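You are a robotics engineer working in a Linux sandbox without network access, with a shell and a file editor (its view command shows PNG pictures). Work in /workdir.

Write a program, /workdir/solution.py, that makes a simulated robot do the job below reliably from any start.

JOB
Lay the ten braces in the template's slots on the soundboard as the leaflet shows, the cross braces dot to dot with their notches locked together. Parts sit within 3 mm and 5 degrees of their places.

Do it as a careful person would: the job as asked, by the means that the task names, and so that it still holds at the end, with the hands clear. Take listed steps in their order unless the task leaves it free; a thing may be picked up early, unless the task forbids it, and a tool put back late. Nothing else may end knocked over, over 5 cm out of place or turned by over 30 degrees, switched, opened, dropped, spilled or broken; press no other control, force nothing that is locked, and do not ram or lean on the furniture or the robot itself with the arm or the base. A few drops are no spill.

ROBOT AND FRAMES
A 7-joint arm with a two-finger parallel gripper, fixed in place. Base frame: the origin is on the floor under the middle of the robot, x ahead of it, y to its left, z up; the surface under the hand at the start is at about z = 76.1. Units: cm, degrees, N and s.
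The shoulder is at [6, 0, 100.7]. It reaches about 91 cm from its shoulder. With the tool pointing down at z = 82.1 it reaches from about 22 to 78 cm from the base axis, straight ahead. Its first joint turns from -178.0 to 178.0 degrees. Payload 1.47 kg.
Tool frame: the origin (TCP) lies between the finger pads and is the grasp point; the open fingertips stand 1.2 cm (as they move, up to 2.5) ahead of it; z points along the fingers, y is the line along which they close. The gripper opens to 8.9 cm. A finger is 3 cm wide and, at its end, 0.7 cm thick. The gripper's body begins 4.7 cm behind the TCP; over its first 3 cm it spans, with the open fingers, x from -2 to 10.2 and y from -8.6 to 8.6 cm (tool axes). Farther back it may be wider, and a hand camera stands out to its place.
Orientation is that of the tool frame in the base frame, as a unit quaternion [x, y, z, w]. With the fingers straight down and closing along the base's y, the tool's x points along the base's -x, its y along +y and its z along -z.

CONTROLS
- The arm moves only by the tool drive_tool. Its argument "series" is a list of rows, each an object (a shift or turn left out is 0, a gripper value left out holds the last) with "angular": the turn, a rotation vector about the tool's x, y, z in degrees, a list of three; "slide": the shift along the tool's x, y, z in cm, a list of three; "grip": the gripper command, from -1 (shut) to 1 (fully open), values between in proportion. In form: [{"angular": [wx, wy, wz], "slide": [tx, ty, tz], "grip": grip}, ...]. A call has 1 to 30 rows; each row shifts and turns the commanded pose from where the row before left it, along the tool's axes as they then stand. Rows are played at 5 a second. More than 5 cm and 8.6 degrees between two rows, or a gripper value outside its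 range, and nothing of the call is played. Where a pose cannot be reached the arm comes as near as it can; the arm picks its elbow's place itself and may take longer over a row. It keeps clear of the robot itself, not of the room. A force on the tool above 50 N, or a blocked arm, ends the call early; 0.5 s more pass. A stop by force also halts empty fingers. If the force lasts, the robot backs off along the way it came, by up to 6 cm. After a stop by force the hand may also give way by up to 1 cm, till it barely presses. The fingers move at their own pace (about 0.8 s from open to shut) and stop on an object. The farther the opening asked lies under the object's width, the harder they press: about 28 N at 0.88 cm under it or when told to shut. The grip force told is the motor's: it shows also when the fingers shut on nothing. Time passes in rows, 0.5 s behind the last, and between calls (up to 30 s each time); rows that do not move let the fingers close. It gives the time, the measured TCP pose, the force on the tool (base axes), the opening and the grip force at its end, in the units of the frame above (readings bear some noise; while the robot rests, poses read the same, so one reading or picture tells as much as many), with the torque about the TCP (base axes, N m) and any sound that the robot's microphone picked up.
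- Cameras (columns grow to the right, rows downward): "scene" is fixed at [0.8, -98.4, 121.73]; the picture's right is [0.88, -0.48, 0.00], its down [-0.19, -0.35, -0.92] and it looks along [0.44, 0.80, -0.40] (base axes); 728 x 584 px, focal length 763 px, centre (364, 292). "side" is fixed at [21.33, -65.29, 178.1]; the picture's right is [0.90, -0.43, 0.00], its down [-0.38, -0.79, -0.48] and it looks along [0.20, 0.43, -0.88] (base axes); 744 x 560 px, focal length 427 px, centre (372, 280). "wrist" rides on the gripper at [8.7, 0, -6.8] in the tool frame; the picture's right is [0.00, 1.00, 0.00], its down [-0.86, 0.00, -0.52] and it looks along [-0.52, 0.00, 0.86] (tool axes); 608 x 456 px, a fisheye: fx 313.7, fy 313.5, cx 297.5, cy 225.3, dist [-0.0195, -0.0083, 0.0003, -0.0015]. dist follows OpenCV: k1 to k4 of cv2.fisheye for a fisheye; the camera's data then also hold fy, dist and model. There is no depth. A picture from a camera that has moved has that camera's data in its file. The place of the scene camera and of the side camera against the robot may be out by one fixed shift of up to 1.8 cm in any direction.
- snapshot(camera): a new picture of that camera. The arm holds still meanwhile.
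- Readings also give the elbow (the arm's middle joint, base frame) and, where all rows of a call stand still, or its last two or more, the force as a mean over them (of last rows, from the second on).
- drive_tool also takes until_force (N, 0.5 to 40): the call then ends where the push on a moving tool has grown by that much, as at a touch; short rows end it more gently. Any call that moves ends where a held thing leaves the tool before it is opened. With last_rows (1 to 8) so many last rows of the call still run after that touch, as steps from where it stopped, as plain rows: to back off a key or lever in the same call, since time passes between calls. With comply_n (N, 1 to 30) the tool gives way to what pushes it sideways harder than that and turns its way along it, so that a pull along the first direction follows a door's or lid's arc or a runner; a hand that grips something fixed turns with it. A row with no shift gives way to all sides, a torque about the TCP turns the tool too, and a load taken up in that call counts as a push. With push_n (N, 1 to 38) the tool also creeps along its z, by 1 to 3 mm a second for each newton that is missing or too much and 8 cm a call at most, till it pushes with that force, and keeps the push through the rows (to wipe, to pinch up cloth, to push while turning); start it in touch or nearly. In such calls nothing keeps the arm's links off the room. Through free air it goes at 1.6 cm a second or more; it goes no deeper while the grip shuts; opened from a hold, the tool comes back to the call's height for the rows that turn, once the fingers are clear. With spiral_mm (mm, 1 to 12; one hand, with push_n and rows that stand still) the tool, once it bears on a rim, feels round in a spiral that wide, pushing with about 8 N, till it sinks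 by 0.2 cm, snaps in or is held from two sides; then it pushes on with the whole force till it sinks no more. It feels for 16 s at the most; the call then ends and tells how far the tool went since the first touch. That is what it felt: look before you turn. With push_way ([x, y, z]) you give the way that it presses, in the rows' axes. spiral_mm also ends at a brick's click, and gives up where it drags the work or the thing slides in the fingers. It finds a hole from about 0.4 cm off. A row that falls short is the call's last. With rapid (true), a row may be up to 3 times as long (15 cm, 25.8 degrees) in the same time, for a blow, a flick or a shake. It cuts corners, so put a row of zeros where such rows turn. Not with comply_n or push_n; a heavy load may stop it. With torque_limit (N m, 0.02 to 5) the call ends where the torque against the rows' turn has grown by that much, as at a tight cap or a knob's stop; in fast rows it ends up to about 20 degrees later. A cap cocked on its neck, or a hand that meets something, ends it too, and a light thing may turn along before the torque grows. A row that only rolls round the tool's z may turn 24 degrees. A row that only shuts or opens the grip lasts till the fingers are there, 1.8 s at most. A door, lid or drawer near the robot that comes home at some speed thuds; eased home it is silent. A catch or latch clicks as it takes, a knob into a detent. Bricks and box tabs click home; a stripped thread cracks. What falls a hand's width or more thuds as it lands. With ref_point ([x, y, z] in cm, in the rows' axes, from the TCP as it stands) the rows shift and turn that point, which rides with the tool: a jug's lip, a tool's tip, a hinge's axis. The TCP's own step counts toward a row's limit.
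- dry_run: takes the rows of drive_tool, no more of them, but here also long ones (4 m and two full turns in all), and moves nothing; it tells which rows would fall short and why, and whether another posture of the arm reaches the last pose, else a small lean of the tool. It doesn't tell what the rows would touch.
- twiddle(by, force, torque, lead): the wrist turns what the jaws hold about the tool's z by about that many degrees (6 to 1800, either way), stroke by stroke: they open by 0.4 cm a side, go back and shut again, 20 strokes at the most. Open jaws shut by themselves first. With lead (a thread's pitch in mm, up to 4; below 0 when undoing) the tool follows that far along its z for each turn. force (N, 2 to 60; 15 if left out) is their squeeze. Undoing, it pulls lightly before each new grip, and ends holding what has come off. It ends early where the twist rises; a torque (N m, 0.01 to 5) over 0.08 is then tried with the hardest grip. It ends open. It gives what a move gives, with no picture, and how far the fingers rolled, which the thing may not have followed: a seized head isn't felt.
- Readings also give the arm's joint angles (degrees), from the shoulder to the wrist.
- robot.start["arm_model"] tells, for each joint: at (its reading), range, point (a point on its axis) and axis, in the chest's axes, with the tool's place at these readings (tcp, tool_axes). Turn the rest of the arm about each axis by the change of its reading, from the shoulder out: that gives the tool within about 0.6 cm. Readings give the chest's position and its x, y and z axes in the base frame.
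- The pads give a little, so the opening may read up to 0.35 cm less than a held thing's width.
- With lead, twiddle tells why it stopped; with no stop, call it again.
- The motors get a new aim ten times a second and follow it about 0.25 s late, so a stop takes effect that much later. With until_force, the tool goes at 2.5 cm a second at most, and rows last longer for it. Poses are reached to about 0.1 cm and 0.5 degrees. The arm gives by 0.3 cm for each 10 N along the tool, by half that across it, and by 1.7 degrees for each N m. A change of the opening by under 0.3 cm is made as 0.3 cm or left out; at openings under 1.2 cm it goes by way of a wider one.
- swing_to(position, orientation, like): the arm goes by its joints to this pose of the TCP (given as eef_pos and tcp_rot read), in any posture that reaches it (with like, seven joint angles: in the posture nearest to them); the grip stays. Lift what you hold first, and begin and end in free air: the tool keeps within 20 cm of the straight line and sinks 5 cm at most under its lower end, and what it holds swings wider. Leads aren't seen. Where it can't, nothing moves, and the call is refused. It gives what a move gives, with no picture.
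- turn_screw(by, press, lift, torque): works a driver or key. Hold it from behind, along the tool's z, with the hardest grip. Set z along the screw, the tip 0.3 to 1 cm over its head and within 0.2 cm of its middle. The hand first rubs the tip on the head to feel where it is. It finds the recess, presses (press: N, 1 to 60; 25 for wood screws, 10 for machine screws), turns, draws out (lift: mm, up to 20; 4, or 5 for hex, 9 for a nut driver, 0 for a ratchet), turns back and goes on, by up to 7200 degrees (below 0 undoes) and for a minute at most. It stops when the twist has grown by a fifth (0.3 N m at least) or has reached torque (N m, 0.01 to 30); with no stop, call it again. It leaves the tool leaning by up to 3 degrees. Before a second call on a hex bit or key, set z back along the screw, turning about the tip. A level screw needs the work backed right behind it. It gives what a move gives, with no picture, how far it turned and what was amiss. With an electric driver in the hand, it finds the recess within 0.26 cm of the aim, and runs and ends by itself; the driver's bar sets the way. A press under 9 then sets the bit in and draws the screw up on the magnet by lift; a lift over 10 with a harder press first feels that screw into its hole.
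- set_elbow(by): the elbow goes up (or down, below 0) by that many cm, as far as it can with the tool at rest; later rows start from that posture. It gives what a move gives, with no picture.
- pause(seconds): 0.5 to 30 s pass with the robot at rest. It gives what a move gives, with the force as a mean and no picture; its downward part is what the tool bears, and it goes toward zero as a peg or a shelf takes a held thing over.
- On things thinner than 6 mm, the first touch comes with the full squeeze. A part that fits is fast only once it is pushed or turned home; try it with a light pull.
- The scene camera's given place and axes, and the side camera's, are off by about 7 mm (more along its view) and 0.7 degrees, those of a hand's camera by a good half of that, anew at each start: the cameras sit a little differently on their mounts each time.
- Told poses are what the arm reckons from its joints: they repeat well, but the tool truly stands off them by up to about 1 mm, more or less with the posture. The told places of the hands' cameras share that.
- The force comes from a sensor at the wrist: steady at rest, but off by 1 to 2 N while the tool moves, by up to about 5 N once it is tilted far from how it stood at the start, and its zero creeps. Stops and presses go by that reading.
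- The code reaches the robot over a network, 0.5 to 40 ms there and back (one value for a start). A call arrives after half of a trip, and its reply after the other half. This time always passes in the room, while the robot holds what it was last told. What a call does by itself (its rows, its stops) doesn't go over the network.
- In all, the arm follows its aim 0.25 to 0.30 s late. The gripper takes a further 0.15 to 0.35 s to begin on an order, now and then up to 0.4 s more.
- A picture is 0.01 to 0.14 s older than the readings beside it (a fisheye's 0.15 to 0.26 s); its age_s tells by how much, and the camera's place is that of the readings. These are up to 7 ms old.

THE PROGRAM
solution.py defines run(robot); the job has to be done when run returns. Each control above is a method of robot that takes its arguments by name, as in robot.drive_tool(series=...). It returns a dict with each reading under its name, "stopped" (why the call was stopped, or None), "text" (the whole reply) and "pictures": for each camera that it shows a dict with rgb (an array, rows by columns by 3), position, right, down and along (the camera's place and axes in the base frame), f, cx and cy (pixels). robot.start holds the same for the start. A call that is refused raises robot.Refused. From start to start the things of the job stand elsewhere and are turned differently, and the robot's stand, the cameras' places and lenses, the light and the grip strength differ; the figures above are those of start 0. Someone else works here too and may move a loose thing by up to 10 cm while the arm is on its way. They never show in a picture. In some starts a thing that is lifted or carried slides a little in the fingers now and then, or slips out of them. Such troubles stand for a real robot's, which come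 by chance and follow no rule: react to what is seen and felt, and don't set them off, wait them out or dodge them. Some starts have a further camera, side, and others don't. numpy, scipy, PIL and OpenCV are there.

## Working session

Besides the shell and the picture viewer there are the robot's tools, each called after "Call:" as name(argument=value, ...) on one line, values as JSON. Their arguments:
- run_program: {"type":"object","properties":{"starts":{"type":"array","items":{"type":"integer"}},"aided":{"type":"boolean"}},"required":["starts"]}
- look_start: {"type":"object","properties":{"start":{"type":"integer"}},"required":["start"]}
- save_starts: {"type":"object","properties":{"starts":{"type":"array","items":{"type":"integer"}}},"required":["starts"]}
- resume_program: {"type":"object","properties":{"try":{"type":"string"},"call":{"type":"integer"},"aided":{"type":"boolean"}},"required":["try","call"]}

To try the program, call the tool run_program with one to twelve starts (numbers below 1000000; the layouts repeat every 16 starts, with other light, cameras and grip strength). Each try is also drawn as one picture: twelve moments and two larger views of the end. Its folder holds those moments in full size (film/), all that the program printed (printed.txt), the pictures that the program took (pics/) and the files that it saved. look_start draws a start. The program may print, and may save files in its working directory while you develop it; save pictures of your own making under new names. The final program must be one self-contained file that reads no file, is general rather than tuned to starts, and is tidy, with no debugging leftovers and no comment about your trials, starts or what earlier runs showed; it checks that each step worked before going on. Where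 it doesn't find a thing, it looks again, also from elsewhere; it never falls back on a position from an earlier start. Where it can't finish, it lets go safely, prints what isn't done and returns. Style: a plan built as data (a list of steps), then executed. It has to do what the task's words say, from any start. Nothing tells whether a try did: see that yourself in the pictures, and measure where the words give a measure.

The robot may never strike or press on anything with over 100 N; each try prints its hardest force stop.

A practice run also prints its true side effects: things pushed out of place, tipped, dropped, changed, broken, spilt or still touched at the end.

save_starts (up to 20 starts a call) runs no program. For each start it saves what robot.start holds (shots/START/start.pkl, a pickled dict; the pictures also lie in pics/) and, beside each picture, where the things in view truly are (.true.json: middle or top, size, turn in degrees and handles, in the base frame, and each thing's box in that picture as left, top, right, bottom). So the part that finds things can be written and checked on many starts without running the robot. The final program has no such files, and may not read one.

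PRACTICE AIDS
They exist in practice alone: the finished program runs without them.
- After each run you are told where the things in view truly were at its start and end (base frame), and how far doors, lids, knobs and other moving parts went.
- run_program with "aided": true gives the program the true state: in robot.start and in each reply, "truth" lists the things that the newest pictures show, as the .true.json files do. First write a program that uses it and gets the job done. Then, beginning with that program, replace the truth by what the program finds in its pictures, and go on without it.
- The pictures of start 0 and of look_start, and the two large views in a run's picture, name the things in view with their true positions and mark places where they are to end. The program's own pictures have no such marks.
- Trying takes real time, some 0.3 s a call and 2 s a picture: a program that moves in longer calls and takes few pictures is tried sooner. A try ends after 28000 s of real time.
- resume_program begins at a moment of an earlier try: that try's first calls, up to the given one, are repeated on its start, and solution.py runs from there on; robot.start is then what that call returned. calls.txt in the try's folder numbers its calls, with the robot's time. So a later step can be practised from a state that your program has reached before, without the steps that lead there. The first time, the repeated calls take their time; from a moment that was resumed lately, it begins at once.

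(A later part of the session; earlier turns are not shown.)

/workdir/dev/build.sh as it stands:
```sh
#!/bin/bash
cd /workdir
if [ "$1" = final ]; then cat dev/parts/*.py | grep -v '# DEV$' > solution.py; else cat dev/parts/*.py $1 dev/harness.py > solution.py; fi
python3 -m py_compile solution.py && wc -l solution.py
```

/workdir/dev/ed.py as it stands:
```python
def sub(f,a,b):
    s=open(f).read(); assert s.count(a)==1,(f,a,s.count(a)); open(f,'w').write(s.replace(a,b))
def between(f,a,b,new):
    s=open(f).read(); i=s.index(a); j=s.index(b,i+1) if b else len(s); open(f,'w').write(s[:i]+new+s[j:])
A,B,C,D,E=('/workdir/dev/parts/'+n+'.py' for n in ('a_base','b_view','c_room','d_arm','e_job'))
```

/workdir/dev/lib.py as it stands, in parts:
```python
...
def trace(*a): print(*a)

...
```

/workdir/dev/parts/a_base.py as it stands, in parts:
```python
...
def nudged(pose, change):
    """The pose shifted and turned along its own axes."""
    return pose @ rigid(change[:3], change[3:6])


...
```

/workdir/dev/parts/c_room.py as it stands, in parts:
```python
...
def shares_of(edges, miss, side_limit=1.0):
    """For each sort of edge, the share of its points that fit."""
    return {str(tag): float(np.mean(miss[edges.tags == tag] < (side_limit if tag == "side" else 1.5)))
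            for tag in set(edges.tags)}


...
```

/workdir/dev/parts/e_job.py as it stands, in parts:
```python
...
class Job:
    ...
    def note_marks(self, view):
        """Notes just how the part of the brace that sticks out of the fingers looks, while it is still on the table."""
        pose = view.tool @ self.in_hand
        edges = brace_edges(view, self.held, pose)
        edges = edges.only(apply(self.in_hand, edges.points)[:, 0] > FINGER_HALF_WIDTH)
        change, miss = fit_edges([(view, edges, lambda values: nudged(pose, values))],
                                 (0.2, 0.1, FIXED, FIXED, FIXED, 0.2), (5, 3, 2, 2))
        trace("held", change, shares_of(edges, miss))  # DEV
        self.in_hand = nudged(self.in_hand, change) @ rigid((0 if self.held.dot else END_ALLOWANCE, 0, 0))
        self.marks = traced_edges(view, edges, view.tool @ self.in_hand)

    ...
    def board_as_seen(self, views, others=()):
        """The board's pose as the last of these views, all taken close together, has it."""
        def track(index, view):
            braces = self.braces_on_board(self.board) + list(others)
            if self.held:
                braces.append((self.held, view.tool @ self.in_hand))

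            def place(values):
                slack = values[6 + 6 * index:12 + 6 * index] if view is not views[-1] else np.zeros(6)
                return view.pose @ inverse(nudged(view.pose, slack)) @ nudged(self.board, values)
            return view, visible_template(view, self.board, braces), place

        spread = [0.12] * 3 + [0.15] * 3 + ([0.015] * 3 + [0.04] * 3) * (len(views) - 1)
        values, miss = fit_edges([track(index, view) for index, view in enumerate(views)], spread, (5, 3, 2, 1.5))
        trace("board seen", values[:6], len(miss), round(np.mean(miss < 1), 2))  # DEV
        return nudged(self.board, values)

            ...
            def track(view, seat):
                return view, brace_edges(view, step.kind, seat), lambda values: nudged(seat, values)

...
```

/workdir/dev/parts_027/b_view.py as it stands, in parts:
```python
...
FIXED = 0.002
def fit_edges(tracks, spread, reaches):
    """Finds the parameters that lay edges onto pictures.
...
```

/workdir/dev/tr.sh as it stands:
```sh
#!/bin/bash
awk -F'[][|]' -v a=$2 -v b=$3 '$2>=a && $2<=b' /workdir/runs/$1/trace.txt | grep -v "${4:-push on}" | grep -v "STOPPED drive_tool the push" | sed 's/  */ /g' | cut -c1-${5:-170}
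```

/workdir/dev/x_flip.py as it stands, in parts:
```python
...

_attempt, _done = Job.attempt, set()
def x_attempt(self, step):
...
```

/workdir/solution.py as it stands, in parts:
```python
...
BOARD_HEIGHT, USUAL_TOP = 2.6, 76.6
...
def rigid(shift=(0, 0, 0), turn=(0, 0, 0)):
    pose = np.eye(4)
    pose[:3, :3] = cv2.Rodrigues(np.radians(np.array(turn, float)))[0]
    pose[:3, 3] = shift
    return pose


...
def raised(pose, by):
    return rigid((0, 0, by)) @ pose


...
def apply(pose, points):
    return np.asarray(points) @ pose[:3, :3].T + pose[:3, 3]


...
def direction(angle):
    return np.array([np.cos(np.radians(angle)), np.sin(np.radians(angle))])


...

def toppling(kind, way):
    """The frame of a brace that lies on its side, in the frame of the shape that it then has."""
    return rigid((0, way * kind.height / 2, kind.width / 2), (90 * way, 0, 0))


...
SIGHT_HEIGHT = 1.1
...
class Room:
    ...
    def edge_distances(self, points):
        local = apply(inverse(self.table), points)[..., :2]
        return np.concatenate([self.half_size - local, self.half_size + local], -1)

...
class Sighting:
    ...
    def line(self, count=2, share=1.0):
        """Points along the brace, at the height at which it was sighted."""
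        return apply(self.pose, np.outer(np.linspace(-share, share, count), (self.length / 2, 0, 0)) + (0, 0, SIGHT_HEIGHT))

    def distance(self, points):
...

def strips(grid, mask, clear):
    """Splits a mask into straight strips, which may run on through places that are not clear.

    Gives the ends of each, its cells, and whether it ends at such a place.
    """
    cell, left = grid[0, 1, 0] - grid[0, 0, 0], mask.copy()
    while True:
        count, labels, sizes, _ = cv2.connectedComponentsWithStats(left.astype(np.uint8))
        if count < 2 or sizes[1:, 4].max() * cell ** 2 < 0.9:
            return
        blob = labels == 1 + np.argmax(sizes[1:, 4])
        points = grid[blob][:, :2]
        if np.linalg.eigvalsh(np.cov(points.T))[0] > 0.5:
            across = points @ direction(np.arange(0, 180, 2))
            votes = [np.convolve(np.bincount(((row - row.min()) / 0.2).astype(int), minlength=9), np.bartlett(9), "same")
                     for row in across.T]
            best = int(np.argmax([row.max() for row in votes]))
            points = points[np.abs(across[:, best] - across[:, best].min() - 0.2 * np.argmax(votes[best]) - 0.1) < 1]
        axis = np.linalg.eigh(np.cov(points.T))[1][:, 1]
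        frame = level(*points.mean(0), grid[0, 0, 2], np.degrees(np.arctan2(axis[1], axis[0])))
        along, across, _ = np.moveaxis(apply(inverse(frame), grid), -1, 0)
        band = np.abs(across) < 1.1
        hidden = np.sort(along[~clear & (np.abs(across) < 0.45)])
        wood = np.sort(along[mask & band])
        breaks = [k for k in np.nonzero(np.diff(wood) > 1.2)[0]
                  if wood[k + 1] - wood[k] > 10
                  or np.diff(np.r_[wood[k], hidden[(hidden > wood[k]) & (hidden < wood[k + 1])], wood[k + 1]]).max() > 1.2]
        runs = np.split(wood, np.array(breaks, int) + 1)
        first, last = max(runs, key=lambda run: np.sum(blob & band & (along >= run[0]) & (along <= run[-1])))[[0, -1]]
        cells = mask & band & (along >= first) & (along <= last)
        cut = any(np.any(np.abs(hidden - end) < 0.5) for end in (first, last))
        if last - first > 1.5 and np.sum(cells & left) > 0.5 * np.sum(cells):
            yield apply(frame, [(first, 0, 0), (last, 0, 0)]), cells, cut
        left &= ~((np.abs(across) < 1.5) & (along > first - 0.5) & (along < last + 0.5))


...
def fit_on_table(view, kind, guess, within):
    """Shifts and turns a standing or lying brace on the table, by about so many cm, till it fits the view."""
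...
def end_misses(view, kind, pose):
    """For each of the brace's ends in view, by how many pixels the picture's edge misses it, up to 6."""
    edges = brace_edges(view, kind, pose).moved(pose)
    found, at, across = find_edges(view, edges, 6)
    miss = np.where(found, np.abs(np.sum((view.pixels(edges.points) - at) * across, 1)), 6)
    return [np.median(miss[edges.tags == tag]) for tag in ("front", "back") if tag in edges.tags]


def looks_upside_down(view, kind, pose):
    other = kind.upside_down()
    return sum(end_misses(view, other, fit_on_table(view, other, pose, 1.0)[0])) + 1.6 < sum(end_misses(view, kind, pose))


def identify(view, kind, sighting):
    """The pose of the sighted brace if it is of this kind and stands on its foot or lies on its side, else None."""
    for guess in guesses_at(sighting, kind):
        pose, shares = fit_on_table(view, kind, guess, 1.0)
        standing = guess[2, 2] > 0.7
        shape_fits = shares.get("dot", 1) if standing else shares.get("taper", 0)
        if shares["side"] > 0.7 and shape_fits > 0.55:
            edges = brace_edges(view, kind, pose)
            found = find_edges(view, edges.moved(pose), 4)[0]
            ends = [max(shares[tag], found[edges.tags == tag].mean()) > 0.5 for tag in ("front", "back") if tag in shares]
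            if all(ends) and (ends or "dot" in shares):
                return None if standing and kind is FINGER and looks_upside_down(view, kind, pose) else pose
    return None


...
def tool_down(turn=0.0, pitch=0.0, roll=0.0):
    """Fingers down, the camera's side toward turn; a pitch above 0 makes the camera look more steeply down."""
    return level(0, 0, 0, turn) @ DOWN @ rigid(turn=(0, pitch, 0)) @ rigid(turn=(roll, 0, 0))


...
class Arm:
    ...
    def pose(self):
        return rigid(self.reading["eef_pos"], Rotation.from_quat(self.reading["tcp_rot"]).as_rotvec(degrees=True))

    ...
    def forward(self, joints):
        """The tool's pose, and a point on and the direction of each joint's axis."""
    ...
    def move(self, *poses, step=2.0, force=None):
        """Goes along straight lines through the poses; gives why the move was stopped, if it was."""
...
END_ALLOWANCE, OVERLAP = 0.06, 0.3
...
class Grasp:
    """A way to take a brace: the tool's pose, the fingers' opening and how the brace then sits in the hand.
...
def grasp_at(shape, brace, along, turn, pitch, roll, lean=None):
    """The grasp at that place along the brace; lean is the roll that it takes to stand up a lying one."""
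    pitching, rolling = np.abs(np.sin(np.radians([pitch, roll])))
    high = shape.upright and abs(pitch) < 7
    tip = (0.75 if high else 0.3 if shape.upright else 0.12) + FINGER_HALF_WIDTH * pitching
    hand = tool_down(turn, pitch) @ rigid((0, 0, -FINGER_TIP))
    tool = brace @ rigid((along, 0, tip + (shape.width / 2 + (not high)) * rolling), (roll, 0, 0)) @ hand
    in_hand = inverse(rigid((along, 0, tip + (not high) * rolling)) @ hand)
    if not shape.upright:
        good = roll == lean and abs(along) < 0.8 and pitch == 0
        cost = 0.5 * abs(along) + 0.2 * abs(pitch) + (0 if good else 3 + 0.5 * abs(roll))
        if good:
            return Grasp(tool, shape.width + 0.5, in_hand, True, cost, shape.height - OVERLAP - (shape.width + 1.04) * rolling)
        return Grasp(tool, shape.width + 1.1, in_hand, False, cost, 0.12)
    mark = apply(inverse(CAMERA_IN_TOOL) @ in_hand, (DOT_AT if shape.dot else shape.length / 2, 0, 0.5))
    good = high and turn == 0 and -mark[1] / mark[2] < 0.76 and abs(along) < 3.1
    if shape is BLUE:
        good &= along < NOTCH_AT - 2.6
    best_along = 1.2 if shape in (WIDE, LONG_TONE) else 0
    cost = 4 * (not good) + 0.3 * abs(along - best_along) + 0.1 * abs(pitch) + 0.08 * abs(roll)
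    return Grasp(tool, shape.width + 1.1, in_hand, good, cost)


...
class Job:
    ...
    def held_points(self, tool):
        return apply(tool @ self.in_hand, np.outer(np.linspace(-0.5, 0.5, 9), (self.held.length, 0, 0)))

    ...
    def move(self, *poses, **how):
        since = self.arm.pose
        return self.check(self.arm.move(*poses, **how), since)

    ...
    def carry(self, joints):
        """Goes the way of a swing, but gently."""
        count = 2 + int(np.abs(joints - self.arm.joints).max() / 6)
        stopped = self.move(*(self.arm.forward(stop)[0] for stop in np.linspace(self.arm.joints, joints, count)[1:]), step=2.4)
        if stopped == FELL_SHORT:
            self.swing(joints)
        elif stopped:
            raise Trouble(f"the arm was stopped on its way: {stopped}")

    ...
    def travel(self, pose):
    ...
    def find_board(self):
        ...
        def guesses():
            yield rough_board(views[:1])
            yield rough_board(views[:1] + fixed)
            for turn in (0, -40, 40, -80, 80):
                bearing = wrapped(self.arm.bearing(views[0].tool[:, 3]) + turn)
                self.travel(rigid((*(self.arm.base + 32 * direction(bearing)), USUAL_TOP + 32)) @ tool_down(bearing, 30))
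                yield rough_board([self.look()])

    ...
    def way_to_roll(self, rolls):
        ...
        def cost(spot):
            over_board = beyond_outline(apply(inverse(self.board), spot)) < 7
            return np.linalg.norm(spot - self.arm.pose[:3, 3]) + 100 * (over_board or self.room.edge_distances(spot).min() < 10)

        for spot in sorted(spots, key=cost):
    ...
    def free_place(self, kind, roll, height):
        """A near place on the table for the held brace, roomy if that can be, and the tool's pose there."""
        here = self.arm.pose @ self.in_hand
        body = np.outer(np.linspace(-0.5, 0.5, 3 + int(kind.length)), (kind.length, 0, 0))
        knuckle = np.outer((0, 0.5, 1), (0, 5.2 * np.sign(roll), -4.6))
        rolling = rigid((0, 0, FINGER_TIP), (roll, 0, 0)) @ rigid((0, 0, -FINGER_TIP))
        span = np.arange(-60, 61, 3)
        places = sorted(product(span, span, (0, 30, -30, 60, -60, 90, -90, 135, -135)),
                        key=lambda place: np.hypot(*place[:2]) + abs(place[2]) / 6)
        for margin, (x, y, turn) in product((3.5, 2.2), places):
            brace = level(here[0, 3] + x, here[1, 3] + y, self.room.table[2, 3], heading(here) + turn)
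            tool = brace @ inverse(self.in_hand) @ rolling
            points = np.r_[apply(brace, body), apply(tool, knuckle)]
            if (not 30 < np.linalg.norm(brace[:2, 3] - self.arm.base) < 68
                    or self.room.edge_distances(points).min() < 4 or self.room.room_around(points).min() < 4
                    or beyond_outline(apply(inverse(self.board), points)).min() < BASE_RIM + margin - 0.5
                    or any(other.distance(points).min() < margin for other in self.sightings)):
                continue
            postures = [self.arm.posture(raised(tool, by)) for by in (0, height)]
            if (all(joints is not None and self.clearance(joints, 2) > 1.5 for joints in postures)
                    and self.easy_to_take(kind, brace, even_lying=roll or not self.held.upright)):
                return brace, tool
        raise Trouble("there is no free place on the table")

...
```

```bash
cd /workdir; cat > /tmp/e.py <<'EOF'
exec(open('/workdir/dev/ed.py').read())
sub(C,"""        return apply(self.pose, np.outer(np.linspace(-share, share, count), (self.length / 2, 0, 0)) + (0, 0, SIGHT_HEIGHT))
""","""        return apply(raised(self.pose, SIGHT_HEIGHT), spine(share * self.length, count))
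""")
sub(A,'''def toppling(kind, way):''','''def spine(length, count):
    """Points along a brace's foot, in its frame."""
    return np.outer(np.linspace(-0.5, 0.5, count), (length, 0, 0))


def toppling(kind, way):''')
sub(E,"np.outer(np.linspace(-0.5, 0.5, 9), (self.held.length, 0, 0))","spine(self.held.length, 9)")
sub(E,"""        body = np.outer(np.linspace(-0.5, 0.5, 3 + int(kind.length)), (kind.length, 0, 0))
""","""        body = spine(kind.length, 3 + int(kind.length))
""")
sub(C,"""            votes = [np.convolve(np.bincount(((row - row.min()) / 0.2).astype(int), minlength=9), np.bartlett(9), "same")
                     for row in across.T]
""","""            counts = [np.bincount(((row - row.min()) / 0.2).astype(int), minlength=9) for row in across.T]
            votes = [np.convolve(row, np.bartlett(9), "same") for row in counts]
""")
sub(C,"""        breaks = [k for k in np.nonzero(np.diff(wood) > 1.2)[0]
                  if wood[k + 1] - wood[k] > 10
                  or np.diff(np.r_[wood[k], hidden[(hidden > wood[k]) & (hidden < wood[k + 1])], wood[k + 1]]).max() > 1.2]
""","""        breaks = [k for k in np.nonzero(np.diff(wood) > 1.2)[0] if not bridged(wood[k], wood[k + 1], hidden)]
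""")
sub(C,'''def strips(grid, mask, clear):''','''def bridged(start, end, hidden):
    """Whether a gap in a strip is short and lies all among the hidden places along it."""
    return end - start <= 10 and np.diff(np.r_[start, hidden[(hidden > start) & (hidden < end)], end]).max() <= 1.2


def strips(grid, mask, clear):''')
sub(C,"""    return sum(end_misses(view, other, fit_on_table(view, other, pose, 1.0)[0])) + 1.6 < sum(end_misses(view, kind, pose))
""","""    other_pose, _ = fit_on_table(view, other, pose, 1.0)
    return sum(end_misses(view, other, other_pose)) + 1.6 < sum(end_misses(view, kind, pose))
""")
sub(C,"""            ends = [max(shares[tag], found[edges.tags == tag].mean()) > 0.5 for tag in ("front", "back") if tag in shares]
""","""            ends = [max(shares[tag], found[edges.tags == tag].mean()) > 0.5
                    for tag in ("front", "back") if tag in shares]
""")
sub(E,"""            return Grasp(tool, shape.width + 0.5, in_hand, True, cost, shape.height - OVERLAP - (shape.width + 1.04) * rolling)
""","""            rebound = shape.height - OVERLAP - (shape.width + 1.04) * rolling
            return Grasp(tool, shape.width + 0.5, in_hand, True, cost, rebound)
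""")
sub(E,"""        count = 2 + int(np.abs(joints - self.arm.joints).max() / 6)
        stopped = self.move(*(self.arm.forward(stop)[0] for stop in np.linspace(self.arm.joints, joints, count)[1:]), step=2.4)
""","""        stops = np.linspace(self.arm.joints, joints, 2 + int(np.abs(joints - self.arm.joints).max() / 6))
        stopped = self.move(*(self.arm.forward(stop)[0] for stop in stops[1:]), step=2.4)
""")
sub(E,"""                self.travel(rigid((*(self.arm.base + 32 * direction(bearing)), USUAL_TOP + 32)) @ tool_down(bearing, 30))
""","""                place = self.arm.base + 32 * direction(bearing)
                self.travel(rigid((*place, USUAL_TOP + 32)) @ tool_down(bearing, 30))
""")
sub(E,"""            return np.linalg.norm(spot - self.arm.pose[:3, 3]) + 100 * (over_board or self.room.edge_distances(spot).min() < 10)
""","""            near_edge = self.room.edge_distances(spot).min() < 10
            return np.linalg.norm(spot - self.arm.pose[:3, 3]) + 100 * (over_board or near_edge)
""")
for f in (A,B,C,D):
    s=open(f).read().rstrip('\n')+'\n\n\n'; open(f,'w').write(s)
EOF
python3 /tmp/e.py; sed -i 's/Job\.attempt/Job.carry_out/' dev/x_flip.py; dev/build.sh final; awk 'length>120{print FILENAME":"FNR": "length": "$0}' solution.py
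cat > /tmp/unused.py <<'E'
import ast,re,collections
src=open('/workdir/solution.py').read(); t=ast.parse(src)
words=collections.Counter(re.findall(r'[A-Za-z_]\w*',src))
for n in ast.walk(t):
    if isinstance(n,(ast.FunctionDef,ast.ClassDef)) and words[n.name]<2: print('unused def',n.name)
    if isinstance(n,ast.FunctionDef):
        st={x.id for x in ast.walk(n) if isinstance(x,ast.Name) and isinstance(x.ctx,ast.Store)}|{a.arg for a in n.args.args}
        ld={x.id for x in ast.walk(n) if isinstance(x,ast.Name) and isinstance(x.ctx,ast.Load)}
        for v in st-ld-{'_','self'}: print('unused local',n.name,v)
for n in t.body:
    if isinstance(n,ast.Assign):
        for x in ast.walk(n.targets[0]):
            if isinstance(x,ast.Name) and words[x.id]<2: print('unused const',x.id)
E
python3 /tmp/unused.py
```

```text
1735 solution.py
unused local note_marks miss
unused local board_as_seen miss
```

```bash
cd /workdir; cat > /tmp/e.py <<'EOF'
exec(open('/workdir/dev/ed.py').read())
sub(E,"""        change, miss = fit_edges([(view, edges, lambda values: nudged(pose, values))],
                                 (0.2, 0.1, FIXED, FIXED, FIXED, 0.2), (5, 3, 2, 2))
        trace("held", change, shares_of(edges, miss))  # DEV
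""","""        change, _ = fit_edges([(view, edges, lambda values: nudged(pose, values))],
                              (0.2, 0.1, FIXED, FIXED, FIXED, 0.2), (5, 3, 2, 2))
        trace("held", change, shares_of(edges, _))  # DEV
""")
sub(E,"""        values, miss = fit_edges([track(index, view) for index, view in enumerate(views)], spread, (5, 3, 2, 1.5))
        trace("board seen", values[:6], len(miss), round(np.mean(miss < 1), 2))  # DEV
""","""        values, _ = fit_edges([track(index, view) for index, view in enumerate(views)], spread, (5, 3, 2, 1.5))
        trace("board seen", values[:6], len(_), round(np.mean(_ < 1), 2))  # DEV
""")
EOF
python3 /tmp/e.py; dev/build.sh; cat dev/final_state.py
```

```text
1794 solution.py
"""true end state of each aided run: tilt and height of every brace"""
import sys,glob,pickle
for p in sys.argv[1:]:
  for d in sorted(glob.glob(f'/workdir/runs/{p}_start*')):
    L=pickle.load(open(d+'/log.pkl','rb')); last={}
    T=[x[2]['truth'] for x in L if isinstance(x[2],dict) and x[2].get('truth')]
    if not T: continue
    B=[t for t in T[-1] if 'leaflet' not in t['name'] and 'foot_top_z' in t]
    print(d[-11:],len(B),'seen; odd:',[(t['name'][:6],t['tilt'],t['foot_top_z']) for t in B if t['tilt']>0 or t['foot_top_z'][0]!=76.1 or t['foot_top_z'][1]>76.16+t['size'][2]+0.06])
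```

Call:
run_program(starts=[48,49,50,51,52,53,54,55,56,57,58,59], aided=true)

```text
start 48: the program ran to its end; ended at 491 s after 333 calls; force stops 0; side effects: none; picture: runs/037_start48/film.png
truly, at the start (base frame, cm): red-dotted cross brace middle [46.1, 29.1, 74.8], turned -7.0 degrees; blue-dotted cross brace middle [37.8, 22.1, 74.8], turned 10.0 degrees; long tone bar middle [45.5, 45.5, 74.7], turned 54.0 degrees; short tone bar middle [57.5, -46.6, 74.7], turned -170.0 degrees; wide transverse brace middle [35.1, -35.6, 74.8], turned -7.0 degrees; narrow transverse brace middle [70.9, -33.5, 74.7], turned 26.0 degrees; finger brace middle [40.3, -56.9, 74.7], turned 50.0 degrees; finger brace middle [25.9, -41.3, 74.7], turned 145.0 degrees; finger brace middle [39.9, -50.9, 74.7], turned 95.0 degrees; finger brace middle [30.3, -30.3, 74.7], turned -36.0 degrees
truly, at the end (base frame, cm): red-dotted cross brace middle [39.1, -4.2, 76.9], turned -45.0 degrees; blue-dotted cross brace middle [43.7, -4.2, 76.9], turned -135.0 degrees; long tone bar middle [42.0, 8.1, 76.8], turned 21.0 degrees; short tone bar middle [37.8, 11.8, 76.8], turned -156.0 degrees; wide transverse brace middle [41.5, -20.2, 76.9], turned 0.0 degrees; narrow transverse brace middle [41.5, -24.4, 76.8], turned 0.0 degrees; finger brace middle [52.6, 0.0, 76.8], turned -15.0 degrees; finger brace middle [30.4, 0.0, 76.8], turned 15.0 degrees; finger brace middle [49.5, -3.0, 76.8], turned 165.0 degrees; finger brace middle [33.5, -3.0, 76.8], turned 15.0 degrees; leaflet middle [75.8, 1.8, 87.3], turned -77.0 degrees
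The narrow transverse brace: it has slid in the fingers.
All ten braces sit in their slots.

start 49: the program ran to its end; ended at 403 s after 284 calls; force stops 0; side effects: none; picture: runs/037_start49/film.png
truly, at the start (base frame, cm): red-dotted cross brace middle [12.0, 51.3, 74.8], turned 40.0 degrees; blue-dotted cross brace middle [17.6, 64.5, 74.8], turned 48.0 degrees; long tone bar middle [6.1, 71.6, 74.7], turned -51.0 degrees; short tone bar middle [74.6, 0.1, 74.7], turned -159.0 degrees; wide transverse brace middle [67.6, 23.9, 74.8], turned 54.0 degrees; narrow transverse brace middle [53.2, 0.0, 74.7], turned -13.0 degrees; finger brace middle [78.7, 22.2, 74.7], turned 8.0 degrees; finger brace middle [28.8, 21.5, 74.7], turned 31.0 degrees; finger brace middle [50.8, 10.7, 74.7], turned -155.0 degrees; finger brace middle [34.0, 14.6, 74.7], turned -51.0 degrees
truly, at the end (base frame, cm): red-dotted cross brace middle [34.2, 35.4, 76.9], turned 0.0 degrees; blue-dotted cross brace middle [37.5, 38.6, 76.9], turned -90.0 degrees; long tone bar middle [27.5, 46.1, 76.8], turned 66.0 degrees; short tone bar middle [21.9, 45.7, 76.8], turned -112.0 degrees; wide transverse brace middle [47.1, 25.7, 76.9], turned 45.0 degrees; narrow transverse brace middle [50.1, 22.7, 76.8], turned 45.0 degrees; finger brace middle [40.7, 47.9, 76.8], turned 30.0 degrees; finger brace middle [29.4, 32.2, 76.8], turned 60.0 degrees; finger brace middle [40.7, 43.5, 76.8], turned -150.0 degrees; finger brace middle [25.0, 32.2, 76.8], turned 60.0 degrees; leaflet middle [60.1, 61.1, 87.3], turned -30.0 degrees
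All ten braces sit in their slots.

start 50: the program ran to its end; ended at 467 s after 308 calls; force stops 0; side effects: none; picture: runs/037_start50/film.png
truly, at the start (base frame, cm): red-dotted cross brace middle [50.6, 24.1, 74.8], turned -171.0 degrees; blue-dotted cross brace middle [52.1, 17.7, 74.8], turned -175.0 degrees; long tone bar middle [52.2, 38.8, 74.7], turned 135.0 degrees; short tone bar middle [34.0, -53.6, 74.7], turned 50.0 degrees; wide transverse brace middle [60.4, -40.0, 74.8], turned 157.0 degrees; narrow transverse brace middle [30.4, -41.5, 74.7], turned 154.0 degrees; finger brace middle [46.9, -37.1, 74.7], turned 56.0 degrees; finger brace middle [44.9, -46.4, 74.7], turned -56.0 degrees; finger brace middle [46.4, -62.6, 74.7], turned 165.0 degrees; finger brace middle [52.5, -55.2, 74.7], turned -3.0 degrees; leaflet middle [75.3, -8.7, 87.3], turned -90.0 degrees
truly, at the end (base frame, cm): red-dotted cross brace middle [39.2, -9.2, 76.9], turned -45.0 degrees; blue-dotted cross brace middle [43.7, -9.3, 76.9], turned -135.0 degrees; long tone bar middle [42.0, 3.1, 76.8], turned -159.0 degrees; short tone bar middle [37.9, 6.9, 76.8], turned -157.0 degrees; wide transverse brace middle [41.4, -25.2, 76.9], turned -180.0 degrees; narrow transverse brace middle [41.5, -29.4, 76.8], turned -180.0 degrees; finger brace middle [33.5, -8.0, 76.8], turned -165.0 degrees; finger brace middle [30.4, -5.0, 76.8], turned -164.0 degrees; finger brace middle [52.6, -5.0, 76.8], turned 165.0 degrees; finger brace middle [49.5, -8.0, 76.8], turned -15.0 degrees; leaflet middle [75.3, -8.7, 87.3], turned -90.0 degrees
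All ten braces sit in their slots.

start 51: the program ran to its end; ended at 449 s after 302 calls; force stops 0; side effects: none; picture: runs/037_start51/film.png
truly, at the start (base frame, cm): red-dotted cross brace middle [49.1, 32.2, 74.8], turned -1.0 degrees; blue-dotted cross brace middle [53.4, 39.3, 74.8], turned 6.0 degrees; long tone bar middle [64.5, 52.6, 74.7], turned 96.0 degrees; short tone bar middle [44.4, -29.8, 74.7], turned -164.0 degrees; wide transverse brace middle [66.7, -29.5, 74.8], turned -147.0 degrees; narrow transverse brace middle [48.6, -39.9, 74.7], turned -7.0 degrees; finger brace middle [29.8, -3.0, 74.7], turned -31.0 degrees; finger brace middle [32.4, -21.3, 74.7], turned 107.0 degrees; finger brace middle [68.3, -42.4, 74.7], turned 124.0 degrees; finger brace middle [30.3, -43.4, 74.7], turned 87.0 degrees
truly, at the end (base frame, cm): red-dotted cross brace middle [44.3, 5.8, 76.9], turned -45.0 degrees; blue-dotted cross brace middle [48.8, 5.8, 76.9], turned -135.0 degrees; long tone bar middle [47.1, 18.1, 76.8], turned -159.0 degrees; short tone bar middle [42.9, 21.9, 76.8], turned -156.0 degrees; wide transverse brace middle [46.5, -10.3, 76.9], turned -180.0 degrees; narrow transverse brace middle [46.4, -14.4, 76.8], turned 0.0 degrees; finger brace middle [38.5, 7.0, 76.8], turned 15.0 degrees; finger brace middle [35.4, 10.0, 76.8], turned -165.0 degrees; finger brace middle [54.6, 6.9, 76.8], turned 165.0 degrees; finger brace middle [57.6, 10.0, 76.8], turned 165.0 degrees; leaflet middle [80.3, 1.4, 87.3], turned -79.0 degrees
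All ten braces sit in their slots.

start 52: the program ran to its end; ended at 430 s after 280 calls; force stops 0; side effects: none; picture: runs/037_start52/film.png
truly, at the start (base frame, cm): red-dotted cross brace middle [24.0, 50.3, 74.8], turned 45.0 degrees; blue-dotted cross brace middle [19.1, 51.8, 74.8], turned 45.0 degrees; long tone bar middle [19.3, 70.9, 74.7], turned -79.0 degrees; short tone bar middle [83.2, 13.4, 74.7], turned -153.0 degrees; wide transverse brace middle [65.4, 10.8, 74.8], turned 40.0 degrees; narrow transverse brace middle [59.8, -3.3, 74.7], turned -51.0 degrees; finger brace middle [36.0, 14.5, 74.7], turned -80.0 degrees; finger brace middle [56.9, -7.6, 74.7], turned 159.0 degrees; finger brace middle [41.6, 6.6, 74.7], turned 153.0 degrees; finger brace middle [82.6, 3.6, 74.7], turned -55.0 degrees; leaflet middle [66.9, 45.2, 87.3], turned -48.0 degrees
truly, at the end (base frame, cm): red-dotted cross brace middle [41.3, 28.3, 76.9], turned 0.0 degrees; blue-dotted cross brace middle [44.5, 31.5, 76.9], turned -90.0 degrees; long tone bar middle [34.6, 39.0, 76.8], turned -114.0 degrees; short tone bar middle [28.9, 38.7, 76.8], turned -112.0 degrees; wide transverse brace middle [54.1, 18.6, 76.9], turned 45.0 degrees; narrow transverse brace middle [57.1, 15.6, 76.8], turned 45.0 degrees; finger brace middle [36.3, 25.0, 76.8], turned -120.0 degrees; finger brace middle [47.8, 36.5, 76.8], turned -150.0 degrees; finger brace middle [32.1, 25.2, 76.8], turned -120.0 degrees; finger brace middle [47.8, 40.8, 76.8], turned 30.0 degrees; leaflet middle [66.9, 45.2, 87.3], turned -48.0 degrees
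All ten braces sit in their slots.

start 53: the program ran to its end; ended at 471 s after 304 calls; force stops 0; side effects: none; picture: runs/037_start53/film.png
truly, at the start (base frame, cm): red-dotted cross brace middle [42.1, 18.2, 74.8], turned -172.0 degrees; blue-dotted cross brace middle [41.0, 24.1, 74.8], turned -3.0 degrees; long tone bar middle [54.3, 35.0, 74.7], turned -36.0 degrees; short tone bar middle [56.1, -57.4, 74.7], turned -120.0 degrees; wide transverse brace middle [49.5, -37.8, 74.8], turned 2.0 degrees; narrow transverse brace middle [66.9, -49.8, 74.7], turned 103.0 degrees; finger brace middle [37.6, -44.4, 74.7], turned -84.0 degrees; finger brace middle [28.2, -45.8, 74.7], turned -88.0 degrees; finger brace middle [41.4, -47.1, 74.7], turned 72.0 degrees; finger brace middle [25.2, -38.8, 74.7], turned 77.0 degrees; leaflet middle [76.8, -18.8, 87.3], turned -84.0 degrees
truly, at the end (base frame, cm): red-dotted cross brace middle [39.2, -9.2, 76.9], turned -45.0 degrees; blue-dotted cross brace middle [43.8, -9.2, 76.9], turned -135.0 degrees; long tone bar middle [42.0, 3.1, 76.8], turned 21.0 degrees; short tone bar middle [38.0, 6.9, 76.8], turned 24.0 degrees; wide transverse brace middle [41.4, -25.2, 76.9], turned 0.0 degrees; narrow transverse brace middle [41.5, -29.4, 76.8], turned 180.0 degrees; finger brace middle [30.4, -5.0, 76.8], turned -165.0 degrees; finger brace middle [49.5, -8.1, 76.8], turned -15.0 degrees; finger brace middle [52.6, -5.0, 76.8], turned 165.0 degrees; finger brace middle [33.6, -8.0, 76.8], turned -165.0 degrees; leaflet middle [76.8, -18.8, 87.3], turned -84.0 degrees
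All ten braces sit in their slots.

start 54: the program ran to its end; ended at 437 s after 275 calls; force stops 2, the hardest at 50 N; side effects: none; picture: runs/037_start54/film.png
truly, at the start (base frame, cm): red-dotted cross brace middle [21.6, 62.7, 74.8], turned 40.0 degrees; blue-dotted cross brace middle [16.6, 67.0, 74.8], turned -133.0 degrees; long tone bar middle [4.9, 73.1, 74.7], turned -72.0 degrees; short tone bar middle [76.1, -2.0, 74.7], turned -159.0 degrees; wide transverse brace middle [78.0, 32.3, 74.8], turned -128.0 degrees; narrow transverse brace middle [69.9, 14.5, 74.7], turned 41.0 degrees; finger brace middle [31.0, 24.3, 74.7], turned -72.0 degrees; finger brace middle [56.5, 16.4, 74.7], turned -153.0 degrees; finger brace middle [53.3, 2.8, 74.7], turned -59.0 degrees; finger brace middle [67.0, 29.5, 74.7], turned -123.0 degrees
truly, at the end (base frame, cm): red-dotted cross brace middle [37.8, 39.2, 76.9], turned 0.0 degrees; blue-dotted cross brace middle [20.2, 60.3, 74.8], turned -120.0 degrees; long tone bar middle [4.9, 73.1, 74.7], turned -72.0 degrees; short tone bar middle [76.1, -2.0, 74.7], turned -159.0 degrees; wide transverse brace middle [78.0, 32.3, 74.8], turned -128.0 degrees; narrow transverse brace middle [69.9, 14.5, 74.7], turned 41.0 degrees; finger brace middle [31.0, 24.3, 74.7], turned -72.0 degrees; finger brace middle [56.5, 16.4, 74.7], turned -153.0 degrees; finger brace middle [53.3, 2.8, 74.7], turned -59.0 degrees; finger brace middle [67.0, 29.5, 74.7], turned -123.0 degrees; leaflet middle [68.5, 62.6, 87.3], turned -41.0 degrees
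The red-dotted cross brace does not sit well in its slot.
The blue-dotted cross brace does not sit well in its slot.
The red-dotted cross brace: it slipped out of the fingers.
The red-dotted cross brace: it slipped out of the fingers.
The red-dotted cross brace: it slipped out of the fingers.
The red-dotted cross brace: it slipped out of the fingers.
The red-dotted cross brace: the arm was stopped on its way: the force on the tool passed its limit at 50 N (the readings are from after the stop); the commanded pose is now the measured one.
The red-dotted cross brace: it slipped out of the fingers.
The red-dotted cross brace: it slipped out of the fingers.
The red-dotted cross brace: it slipped out of the fingers.
Stopping: the red-dotted cross brace could not be laid.
Not laid: red-dotted cross brace, blue-dotted cross brace, long tone bar, short tone bar, finger brace, finger brace, finger brace, finger brace, wide transverse brace, narrow transverse brace.

start 55: the program ran to its end; ended at 593 s after 361 calls; force stops 0; side effects: none; picture: runs/037_start55/film.png
truly, at the start (base frame, cm): red-dotted cross brace middle [40.5, 35.0, 74.8], turned 0.0 degrees; blue-dotted cross brace middle [42.6, 31.8, 74.8], turned 178.0 degrees; long tone bar middle [40.9, 44.4, 74.7], turned 170.0 degrees; short tone bar middle [64.0, -36.8, 74.7], turned -128.0 degrees; wide transverse brace middle [37.9, -46.3, 74.8], turned -172.0 degrees; narrow transverse brace middle [38.1, -25.8, 74.7], turned -4.0 degrees; finger brace middle [29.1, -31.9, 74.7], turned -78.0 degrees; finger brace middle [50.2, -28.8, 74.7], turned -132.0 degrees; finger brace middle [47.1, -21.8, 74.7], turned 9.0 degrees; finger brace middle [26.8, -23.8, 74.7], turned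 31.0 degrees; leaflet middle [71.1, 16.0, 87.3], turned -86.0 degrees
truly, at the end (base frame, cm): red-dotted cross brace middle [39.1, 5.8, 76.9], turned -45.0 degrees; blue-dotted cross brace middle [43.7, 5.7, 76.9], turned -135.0 degrees; long tone bar middle [42.0, 18.1, 76.8], turned -159.0 degrees; short tone bar middle [37.9, 21.9, 76.8], turned -157.0 degrees; wide transverse brace middle [41.5, -10.2, 76.9], turned -180.0 degrees; narrow transverse brace middle [41.6, -14.5, 76.8], turned 0.0 degrees; finger brace middle [49.6, 6.9, 76.8], turned -15.0 degrees; finger brace middle [52.7, 10.0, 76.8], turned 165.0 degrees; finger brace middle [33.6, 7.0, 76.8], turned 15.0 degrees; finger brace middle [30.5, 10.1, 76.8], turned 15.0 degrees; leaflet middle [71.1, 16.0, 87.3], turned -86.0 degrees
The finger brace: it slipped out of the fingers.
All ten braces sit in their slots.

start 56: the program ran to its end; ended at 460 s after 303 calls; force stops 0; side effects: none; picture: runs/037_start56/film.png
truly, at the start (base frame, cm): red-dotted cross brace middle [48.6, 17.3, 74.8], turned -2.0 degrees; blue-dotted cross brace middle [36.8, 25.2, 74.8], turned 7.0 degrees; long tone bar middle [50.6, 33.1, 74.7], turned 157.0 degrees; short tone bar middle [36.4, -59.5, 74.7], turned -45.0 degrees; wide transverse brace middle [58.4, -47.1, 74.8], turned 0.0 degrees; narrow transverse brace middle [51.2, -39.8, 74.7], turned -1.0 degrees; finger brace middle [24.2, -33.2, 74.7], turned 105.0 degrees; finger brace middle [30.1, -35.0, 74.7], turned 168.0 degrees; finger brace middle [38.9, -39.7, 74.7], turned -127.0 degrees; finger brace middle [33.8, -44.2, 74.7], turned -9.0 degrees; leaflet middle [73.5, -9.6, 87.3], turned -75.0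 degrees
truly, at the end (base frame, cm): red-dotted cross brace middle [39.2, -9.3, 76.9], turned -45.0 degrees; blue-dotted cross brace middle [43.8, -9.3, 76.9], turned -135.0 degrees; long tone bar middle [42.1, 3.1, 76.8], turned -159.0 degrees; short tone bar middle [37.9, 6.8, 76.8], turned 23.0 degrees; wide transverse brace middle [41.5, -25.3, 76.9], turned 0.0 degrees; narrow transverse brace middle [41.5, -29.5, 76.8], turned 0.0 degrees; finger brace middle [33.5, -8.0, 76.8], turned -165.0 degrees; finger brace middle [30.4, -5.0, 76.8], turned 15.0 degrees; finger brace middle [49.6, -8.1, 76.8], turned -15.0 degrees; finger brace middle [52.6, -5.0, 76.8], turned -15.0 degrees; leaflet middle [73.5, -9.6, 87.3], turned -75.0 degrees
All ten braces sit in their slots.

start 57: the program ran to its end; ended at 534 s after 330 calls; force stops 0; side effects: none; picture: runs/037_start57/film.png
truly, at the start (base frame, cm): red-dotted cross brace middle [14.8, 59.3, 74.8], turned -134.0 degrees; blue-dotted cross brace middle [15.8, 68.1, 74.8], turned 40.0 degrees; long tone bar middle [4.6, 71.4, 74.7], turned -127.0 degrees; short tone bar middle [62.7, 2.1, 74.7], turned 41.0 degrees; wide transverse brace middle [62.0, 8.2, 74.8], turned 46.0 degrees; narrow transverse brace middle [71.1, 38.2, 74.7], turned 53.0 degrees; finger brace middle [61.3, 18.3, 74.7], turned -23.0 degrees; finger brace middle [32.9, 15.2, 74.7], turned 139.0 degrees; finger brace middle [53.7, 13.5, 74.7], turned 41.0 degrees; finger brace middle [72.8, 3.9, 74.7], turned 35.0 degrees
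truly, at the end (base frame, cm): red-dotted cross brace middle [34.3, 35.4, 76.9], turned 0.0 degrees; blue-dotted cross brace middle [37.5, 38.6, 76.9], turned -90.0 degrees; long tone bar middle [27.5, 46.1, 76.8], turned -114.0 degrees; short tone bar middle [21.9, 45.9, 76.8], turned 68.0 degrees; wide transverse brace middle [47.2, 25.7, 76.9], turned 45.0 degrees; narrow transverse brace middle [50.1, 22.7, 76.8], turned 45.0 degrees; finger brace middle [40.7, 43.5, 76.8], turned 30.0 degrees; finger brace middle [29.2, 32.1, 76.8], turned -120.0 degrees; finger brace middle [25.1, 32.2, 76.8], turned 60.0 degrees; finger brace middle [40.7, 47.8, 76.8], turned 30.0 degrees; leaflet middle [56.1, 65.6, 87.3], turned -37.0 degrees
All ten braces sit in their slots.

start 58: the program ran to its end; ended at 392 s after 274 calls; force stops 0; side effects: none; picture: runs/037_start58/film.png
truly, at the start (base frame, cm): red-dotted cross brace middle [46.4, 16.8, 74.8], turned 7.0 degrees; blue-dotted cross brace middle [47.0, 24.1, 74.8], turned -6.0 degrees; long tone bar middle [67.7, 34.6, 74.7], turned 112.0 degrees; short tone bar middle [32.3, -43.0, 74.7], turned -63.0 degrees; wide transverse brace middle [63.0, -17.6, 74.8], turned 81.0 degrees; narrow transverse brace middle [42.6, -49.0, 74.7], turned 53.0 degrees; finger brace middle [47.9, -63.5, 74.7], turned 137.0 degrees; finger brace middle [60.3, -39.6, 74.7], turned 21.0 degrees; finger brace middle [30.1, -31.6, 74.7], turned -35.0 degrees; finger brace middle [64.9, -49.8, 74.7], turned -66.0 degrees
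truly, at the end (base frame, cm): red-dotted cross brace middle [44.3, -9.2, 76.9], turned -45.0 degrees; blue-dotted cross brace middle [48.8, -9.2, 76.9], turned -135.0 degrees; long tone bar middle [47.0, 3.1, 76.8], turned 21.0 degrees; short tone bar middle [42.9, 6.9, 76.8], turned 23.0 degrees; wide transverse brace middle [46.5, -25.2, 76.9], turned -180.0 degrees; narrow transverse brace middle [46.5, -29.4, 76.8], turned 180.0 degrees; finger brace middle [57.6, -5.0, 76.8], turned 165.0 degrees; finger brace middle [35.5, -5.0, 76.8], turned 15.0 degrees; finger brace middle [38.5, -8.0, 76.8], turned 15.0 degrees; finger brace middle [54.6, -8.1, 76.8], turned -15.0 degrees; leaflet middle [79.7, -15.0, 87.3], turned -94.0 degrees
All ten braces sit in their slots.

start 59: the program ran to its end; ended at 565 s after 365 calls; force stops 0; side effects: none; picture: runs/037_start59/film.png
truly, at the start (base frame, cm): red-dotted cross brace middle [10.0, 64.5, 74.8], turned 63.0 degrees; blue-dotted cross brace middle [-0.5, 72.2, 74.8], turned 23.0 degrees; long tone bar middle [18.1, 59.9, 74.7], turned 46.0 degrees; short tone bar middle [55.8, 40.5, 74.7], turned 151.0 degrees; wide transverse brace middle [73.7, 30.7, 74.8], turned -116.0 degrees; narrow transverse brace middle [79.4, 5.5, 74.7], turned 38.0 degrees; finger brace middle [54.8, -4.2, 74.7], turned -95.0 degrees; finger brace middle [58.6, 18.1, 74.7], turned 77.0 degrees; finger brace middle [64.9, -3.7, 74.7], turned 118.0 degrees; finger brace middle [52.5, 11.4, 74.7], turned -9.0 degrees
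truly, at the end (base frame, cm): red-dotted cross brace middle [34.3, 35.3, 76.9], turned 0.0 degrees; blue-dotted cross brace middle [37.5, 38.5, 76.9], turned -90.0 degrees; long tone bar middle [27.5, 46.1, 76.8], turned 66.0 degrees; short tone bar middle [22.0, 45.9, 76.8], turned -112.0 degrees; wide transverse brace middle [47.1, 25.6, 76.9], turned 45.0 degrees; narrow transverse brace middle [50.0, 22.7, 76.8], turned 45.0 degrees; finger brace middle [40.8, 43.5, 76.8], turned -150.0 degrees; finger brace middle [25.0, 32.1, 76.8], turned 60.0 degrees; finger brace middle [40.8, 47.8, 76.8], turned -150.0 degrees; finger brace middle [29.3, 32.1, 76.8], turned 60.0 degrees; leaflet middle [59.9, 62.7, 87.3], turned -58.0 degrees
The long tone bar: it slipped out of the fingers.
The finger brace: it has slid in the fingers.
All ten braces sit in their slots.
```

```bash
cd /workdir; python3 dev/final_state.py 037; dev/tr.sh 037_start54 20 140 "sightings" 190 | head -110
```

```text
037_start48 10 seen; odd: []
037_start49 10 seen; odd: []
037_start50 10 seen; odd: []
037_start51 10 seen; odd: []
037_start52 10 seen; odd: []
037_start53 10 seen; odd: []
037_start54 10 seen; odd: [('red-do', 38, [76.0, 77.8]), ('blue-d', 0, [74.0, 75.6]), ('long t', 0, [74.0, 75.4]), ('short ', 0, [74.0, 75.4]), ('wide t', 0, [74.0, 75.7]), ('narrow', 0, [74.0, 75.5]), ('finger', 0, [74.0, 75.3]), ('finger', 0, [74.0, 75.3]), ('finger', 0, [74.0, 75.3]), ('finger', 0, [74.0, 75.3])]
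037_start55 10 seen; odd: []
037_start56 10 seen; odd: []
037_start57 10 seen; odd: []
037_start58 10 seen; odd: []
037_start59 10 seen; odd: []
[21|7] room [54.497 54.064 73.839] 45.0 [41.436 62.225] 2 (array([62.397, 55.564, 73.839]), np.float64(-41.170287022734506))
[21|7] ===== red-dotted cross brace 32.9
[21|7] grasp 0.07 True [ 0. 0. -3.22 0. 0. 0. ] [0. 0. 0.] [75.939 47.472 0. 80.323 -0.001 52.203 35.672]
[25|8] identify red-dotted cross brace True [21.605 62.61 73.84 ] 40.23 {back:1.00 dot:1.00 side:1.00}
[25|8] grasp 0.07 True [ 0. 0. -3.22 0. 0. 0. ] [ 0. -0. -0.] [76.016 47.414 0. 80.425 -0.001 52.159 35.794]
[28|9] identify red-dotted cross brace True [21.627 62.611 73.841] 40.25 {back:1.00 dot:1.00 side:1.00}
[30|9] closed None 0.8 [ 0.026 -0.042 0.001 -0. 0. 0.014] [0.1, -0.3, 1.0]
[31|10] held [-0.005 -0.051 0. -0. -0. -0.039] {dot:1.00 side:1.00}
[36|11] board seen [-0.038 0.03 -0.012 0.001 -0.077 -0.027] 593 0.9
[39|12] same [ 0. -0.005 0. 0. -0. -0.001] {dot:1.00 side:1.00}
[39|12] board seen [-0.012 0.025 0.008 -0.024 -0.117 -0.073] 988 0.91
[39|12] hover error [ 0.045 0.029 0.916 0.009 -0.096 -0.082]
[40|12] DOWN red-dotted cross brace 0 [ 0.001 -0.011 -0.009 0.229 0. -0.02 ] [0.5, -0.2, 0.7]
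[44|13] board seen [-0.029 0.004 -0.006 0.11 -0.051 -0.002] 635 0.92
[44|13] seated [ 0.038 0.021 0.015 -0.509 0. -0.117] {back:1.00 dot:1.00 side:1.00}
[44|13] ===== blue-dotted cross brace 70.6
[44|13] grasp 0.07 True [ 0. 0. -3.22 0. 0. 0. ] [ 0. 0. -0.] [80.951 55.08 0. 66.605 -0.001 58.312 34.349]
[48|14] identify blue-dotted cross brace True [16.502 66.873 73.84 ] 46.59 {back:1.00 dot:0.00 side:1.00}
[48|14] identify blue-dotted cross brace True [16.559 66.933 73.84 ] -133.41 {dot:1.00 front:1.00 side:1.00}
[48|14] grasp 0.82 True [ 0. 0. -3.22 0. 0. 0. ] [0. 0. 0.] [ 81.045 54.885 0. 66.958 -0.001 58.154 -145.536]
[53|15] identify blue-dotted cross brace True [16.618 67.042 73.841] -133.47 {back:1.00 dot:1.00 side:1.00}
[55|15] closed None 0.8 [-0.007 0.004 -0.029 0. 0. 0.017] [0.5, -0.3, 0.5]
[56|16] held [-0.031 -0.047 0. -0. -0. -0.029] {dot:1.00 side:1.00}
[62|17] board seen [ 0.013 0.035 -0.015 0.003 -0.007 0.005] 384 0.91
[65|18] same [ 0.001 -0. -0.001 0. 0. -0. ] {dot:0.75 side:0.97}
[65|18] board seen [0.017 0.067 0.007 0.049 0.012 0.018] 699 0.9
[65|18] hover error [ 0.001 0.026 1.882 0.059 0.076 -0.068]
[66|18] DOWN blue-dotted cross brace 0 [ 0.102 -0.026 1.042 -0. 0.162 -0.01 ] [0.4, 0.0, 0.7]
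[67|18] STOPPED drive_tool stopped in row 2: it sank and bears again, or is held from two sides; the commanded pose is now the measured one
[68|18] spiral [-0.095 -0.151 0.772 0.081 -0.243 -0.172] [1.2, -0.1, 0.8]
[70|18] spiral [-0.149 -0.084 0.683 -0.324 -0. -0.01 ] [-0.2, 0.6, 0.8]
[71|18] STOPPED drive_tool stopped in row 2: it sank and bears again, or is held from two sides; the commanded pose is now the measured one
[72|18] spiral [-0.134 -0.08 0.702 -0.081 -0.081 -0.172] [0.3, 0.2, 0.9]
[76|19] board seen [ 0.033 0.056 -0.054 0.03 0.033 0.002] 487 0.86
[76|19] seated [-0.232 -0.002 0.017 -0.159 0. -0.182] {back:1.00 dot:1.00 side:0.97}
[89|23] board seen [-0.041 -0.017 0.045 -0.082 0.134 -0.015] 735 0.9
[89|23] board seen [-0.027 0.011 -0.014 -0.009 0.091 -0.001] 812 0.91
[89|23] board seen [-0.056 0.027 -0.037 0.025 0.131 -0.017] 838 0.94
[89|23] board seen [-0.048 0.002 -0.048 -0.072 0.026 -0.011] 805 0.89
[89|23] verify red-dotted cross brace [ 0.025 -0.045 0.361 -4.404 -0.181 0.02 ] 458 0.67
[89|23] verify blue-dotted cross brace [-0.079 0.027 0.526 0.285 -1.63 -0.094] 489 1.0
[89|23] ===== red-dotted cross brace 164.6
[101|27] fallen [41.328 27.985 78.342] [41.133 56.836 77.002]
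[101|27] grasp 3.08 False [ 0. 0. -2.59 0. 0. 0. ] [-0. 0. -0.] [ 50.91 29.526 0. 106.052 -2.33 46.496 -37.835]
[108|27] closed None 0.8 [ 0.012 -0.129 0.469 0.084 -0.016 -0.263] [-2.2, -0.6, 0.7]
[110|27] set down [20.277 60.462 73.839] 60.4828197845979
[114|27] set [-0.001 0.044 -0.82 0.033 -0.511 -0.03 ]
[124|29] fallen [52.605 39.105 76.772] [23.064 39.146 76.866]
[124|29] grasp 3.1 False [ 0. 0. -2.59 0. 0. 0. ] [ 0. 0. -180.] [ 50.836 22.03 0. 120.373 0.231 37.71 50.741]
[132|29] closed None 1.36 [-0.014 -0.174 -0.381 -0.115 0.068 -0.195] [1.2, 3.7, 0.3]
[134|29] STOPPED drive_tool stopped in row 4: the held thing left the tool; the commanded pose is now the measured one
[134|29] TROUBLE Trouble('it slipped out of the fingers') 
[134|29] ===== red-dotted cross brace 239.3
```

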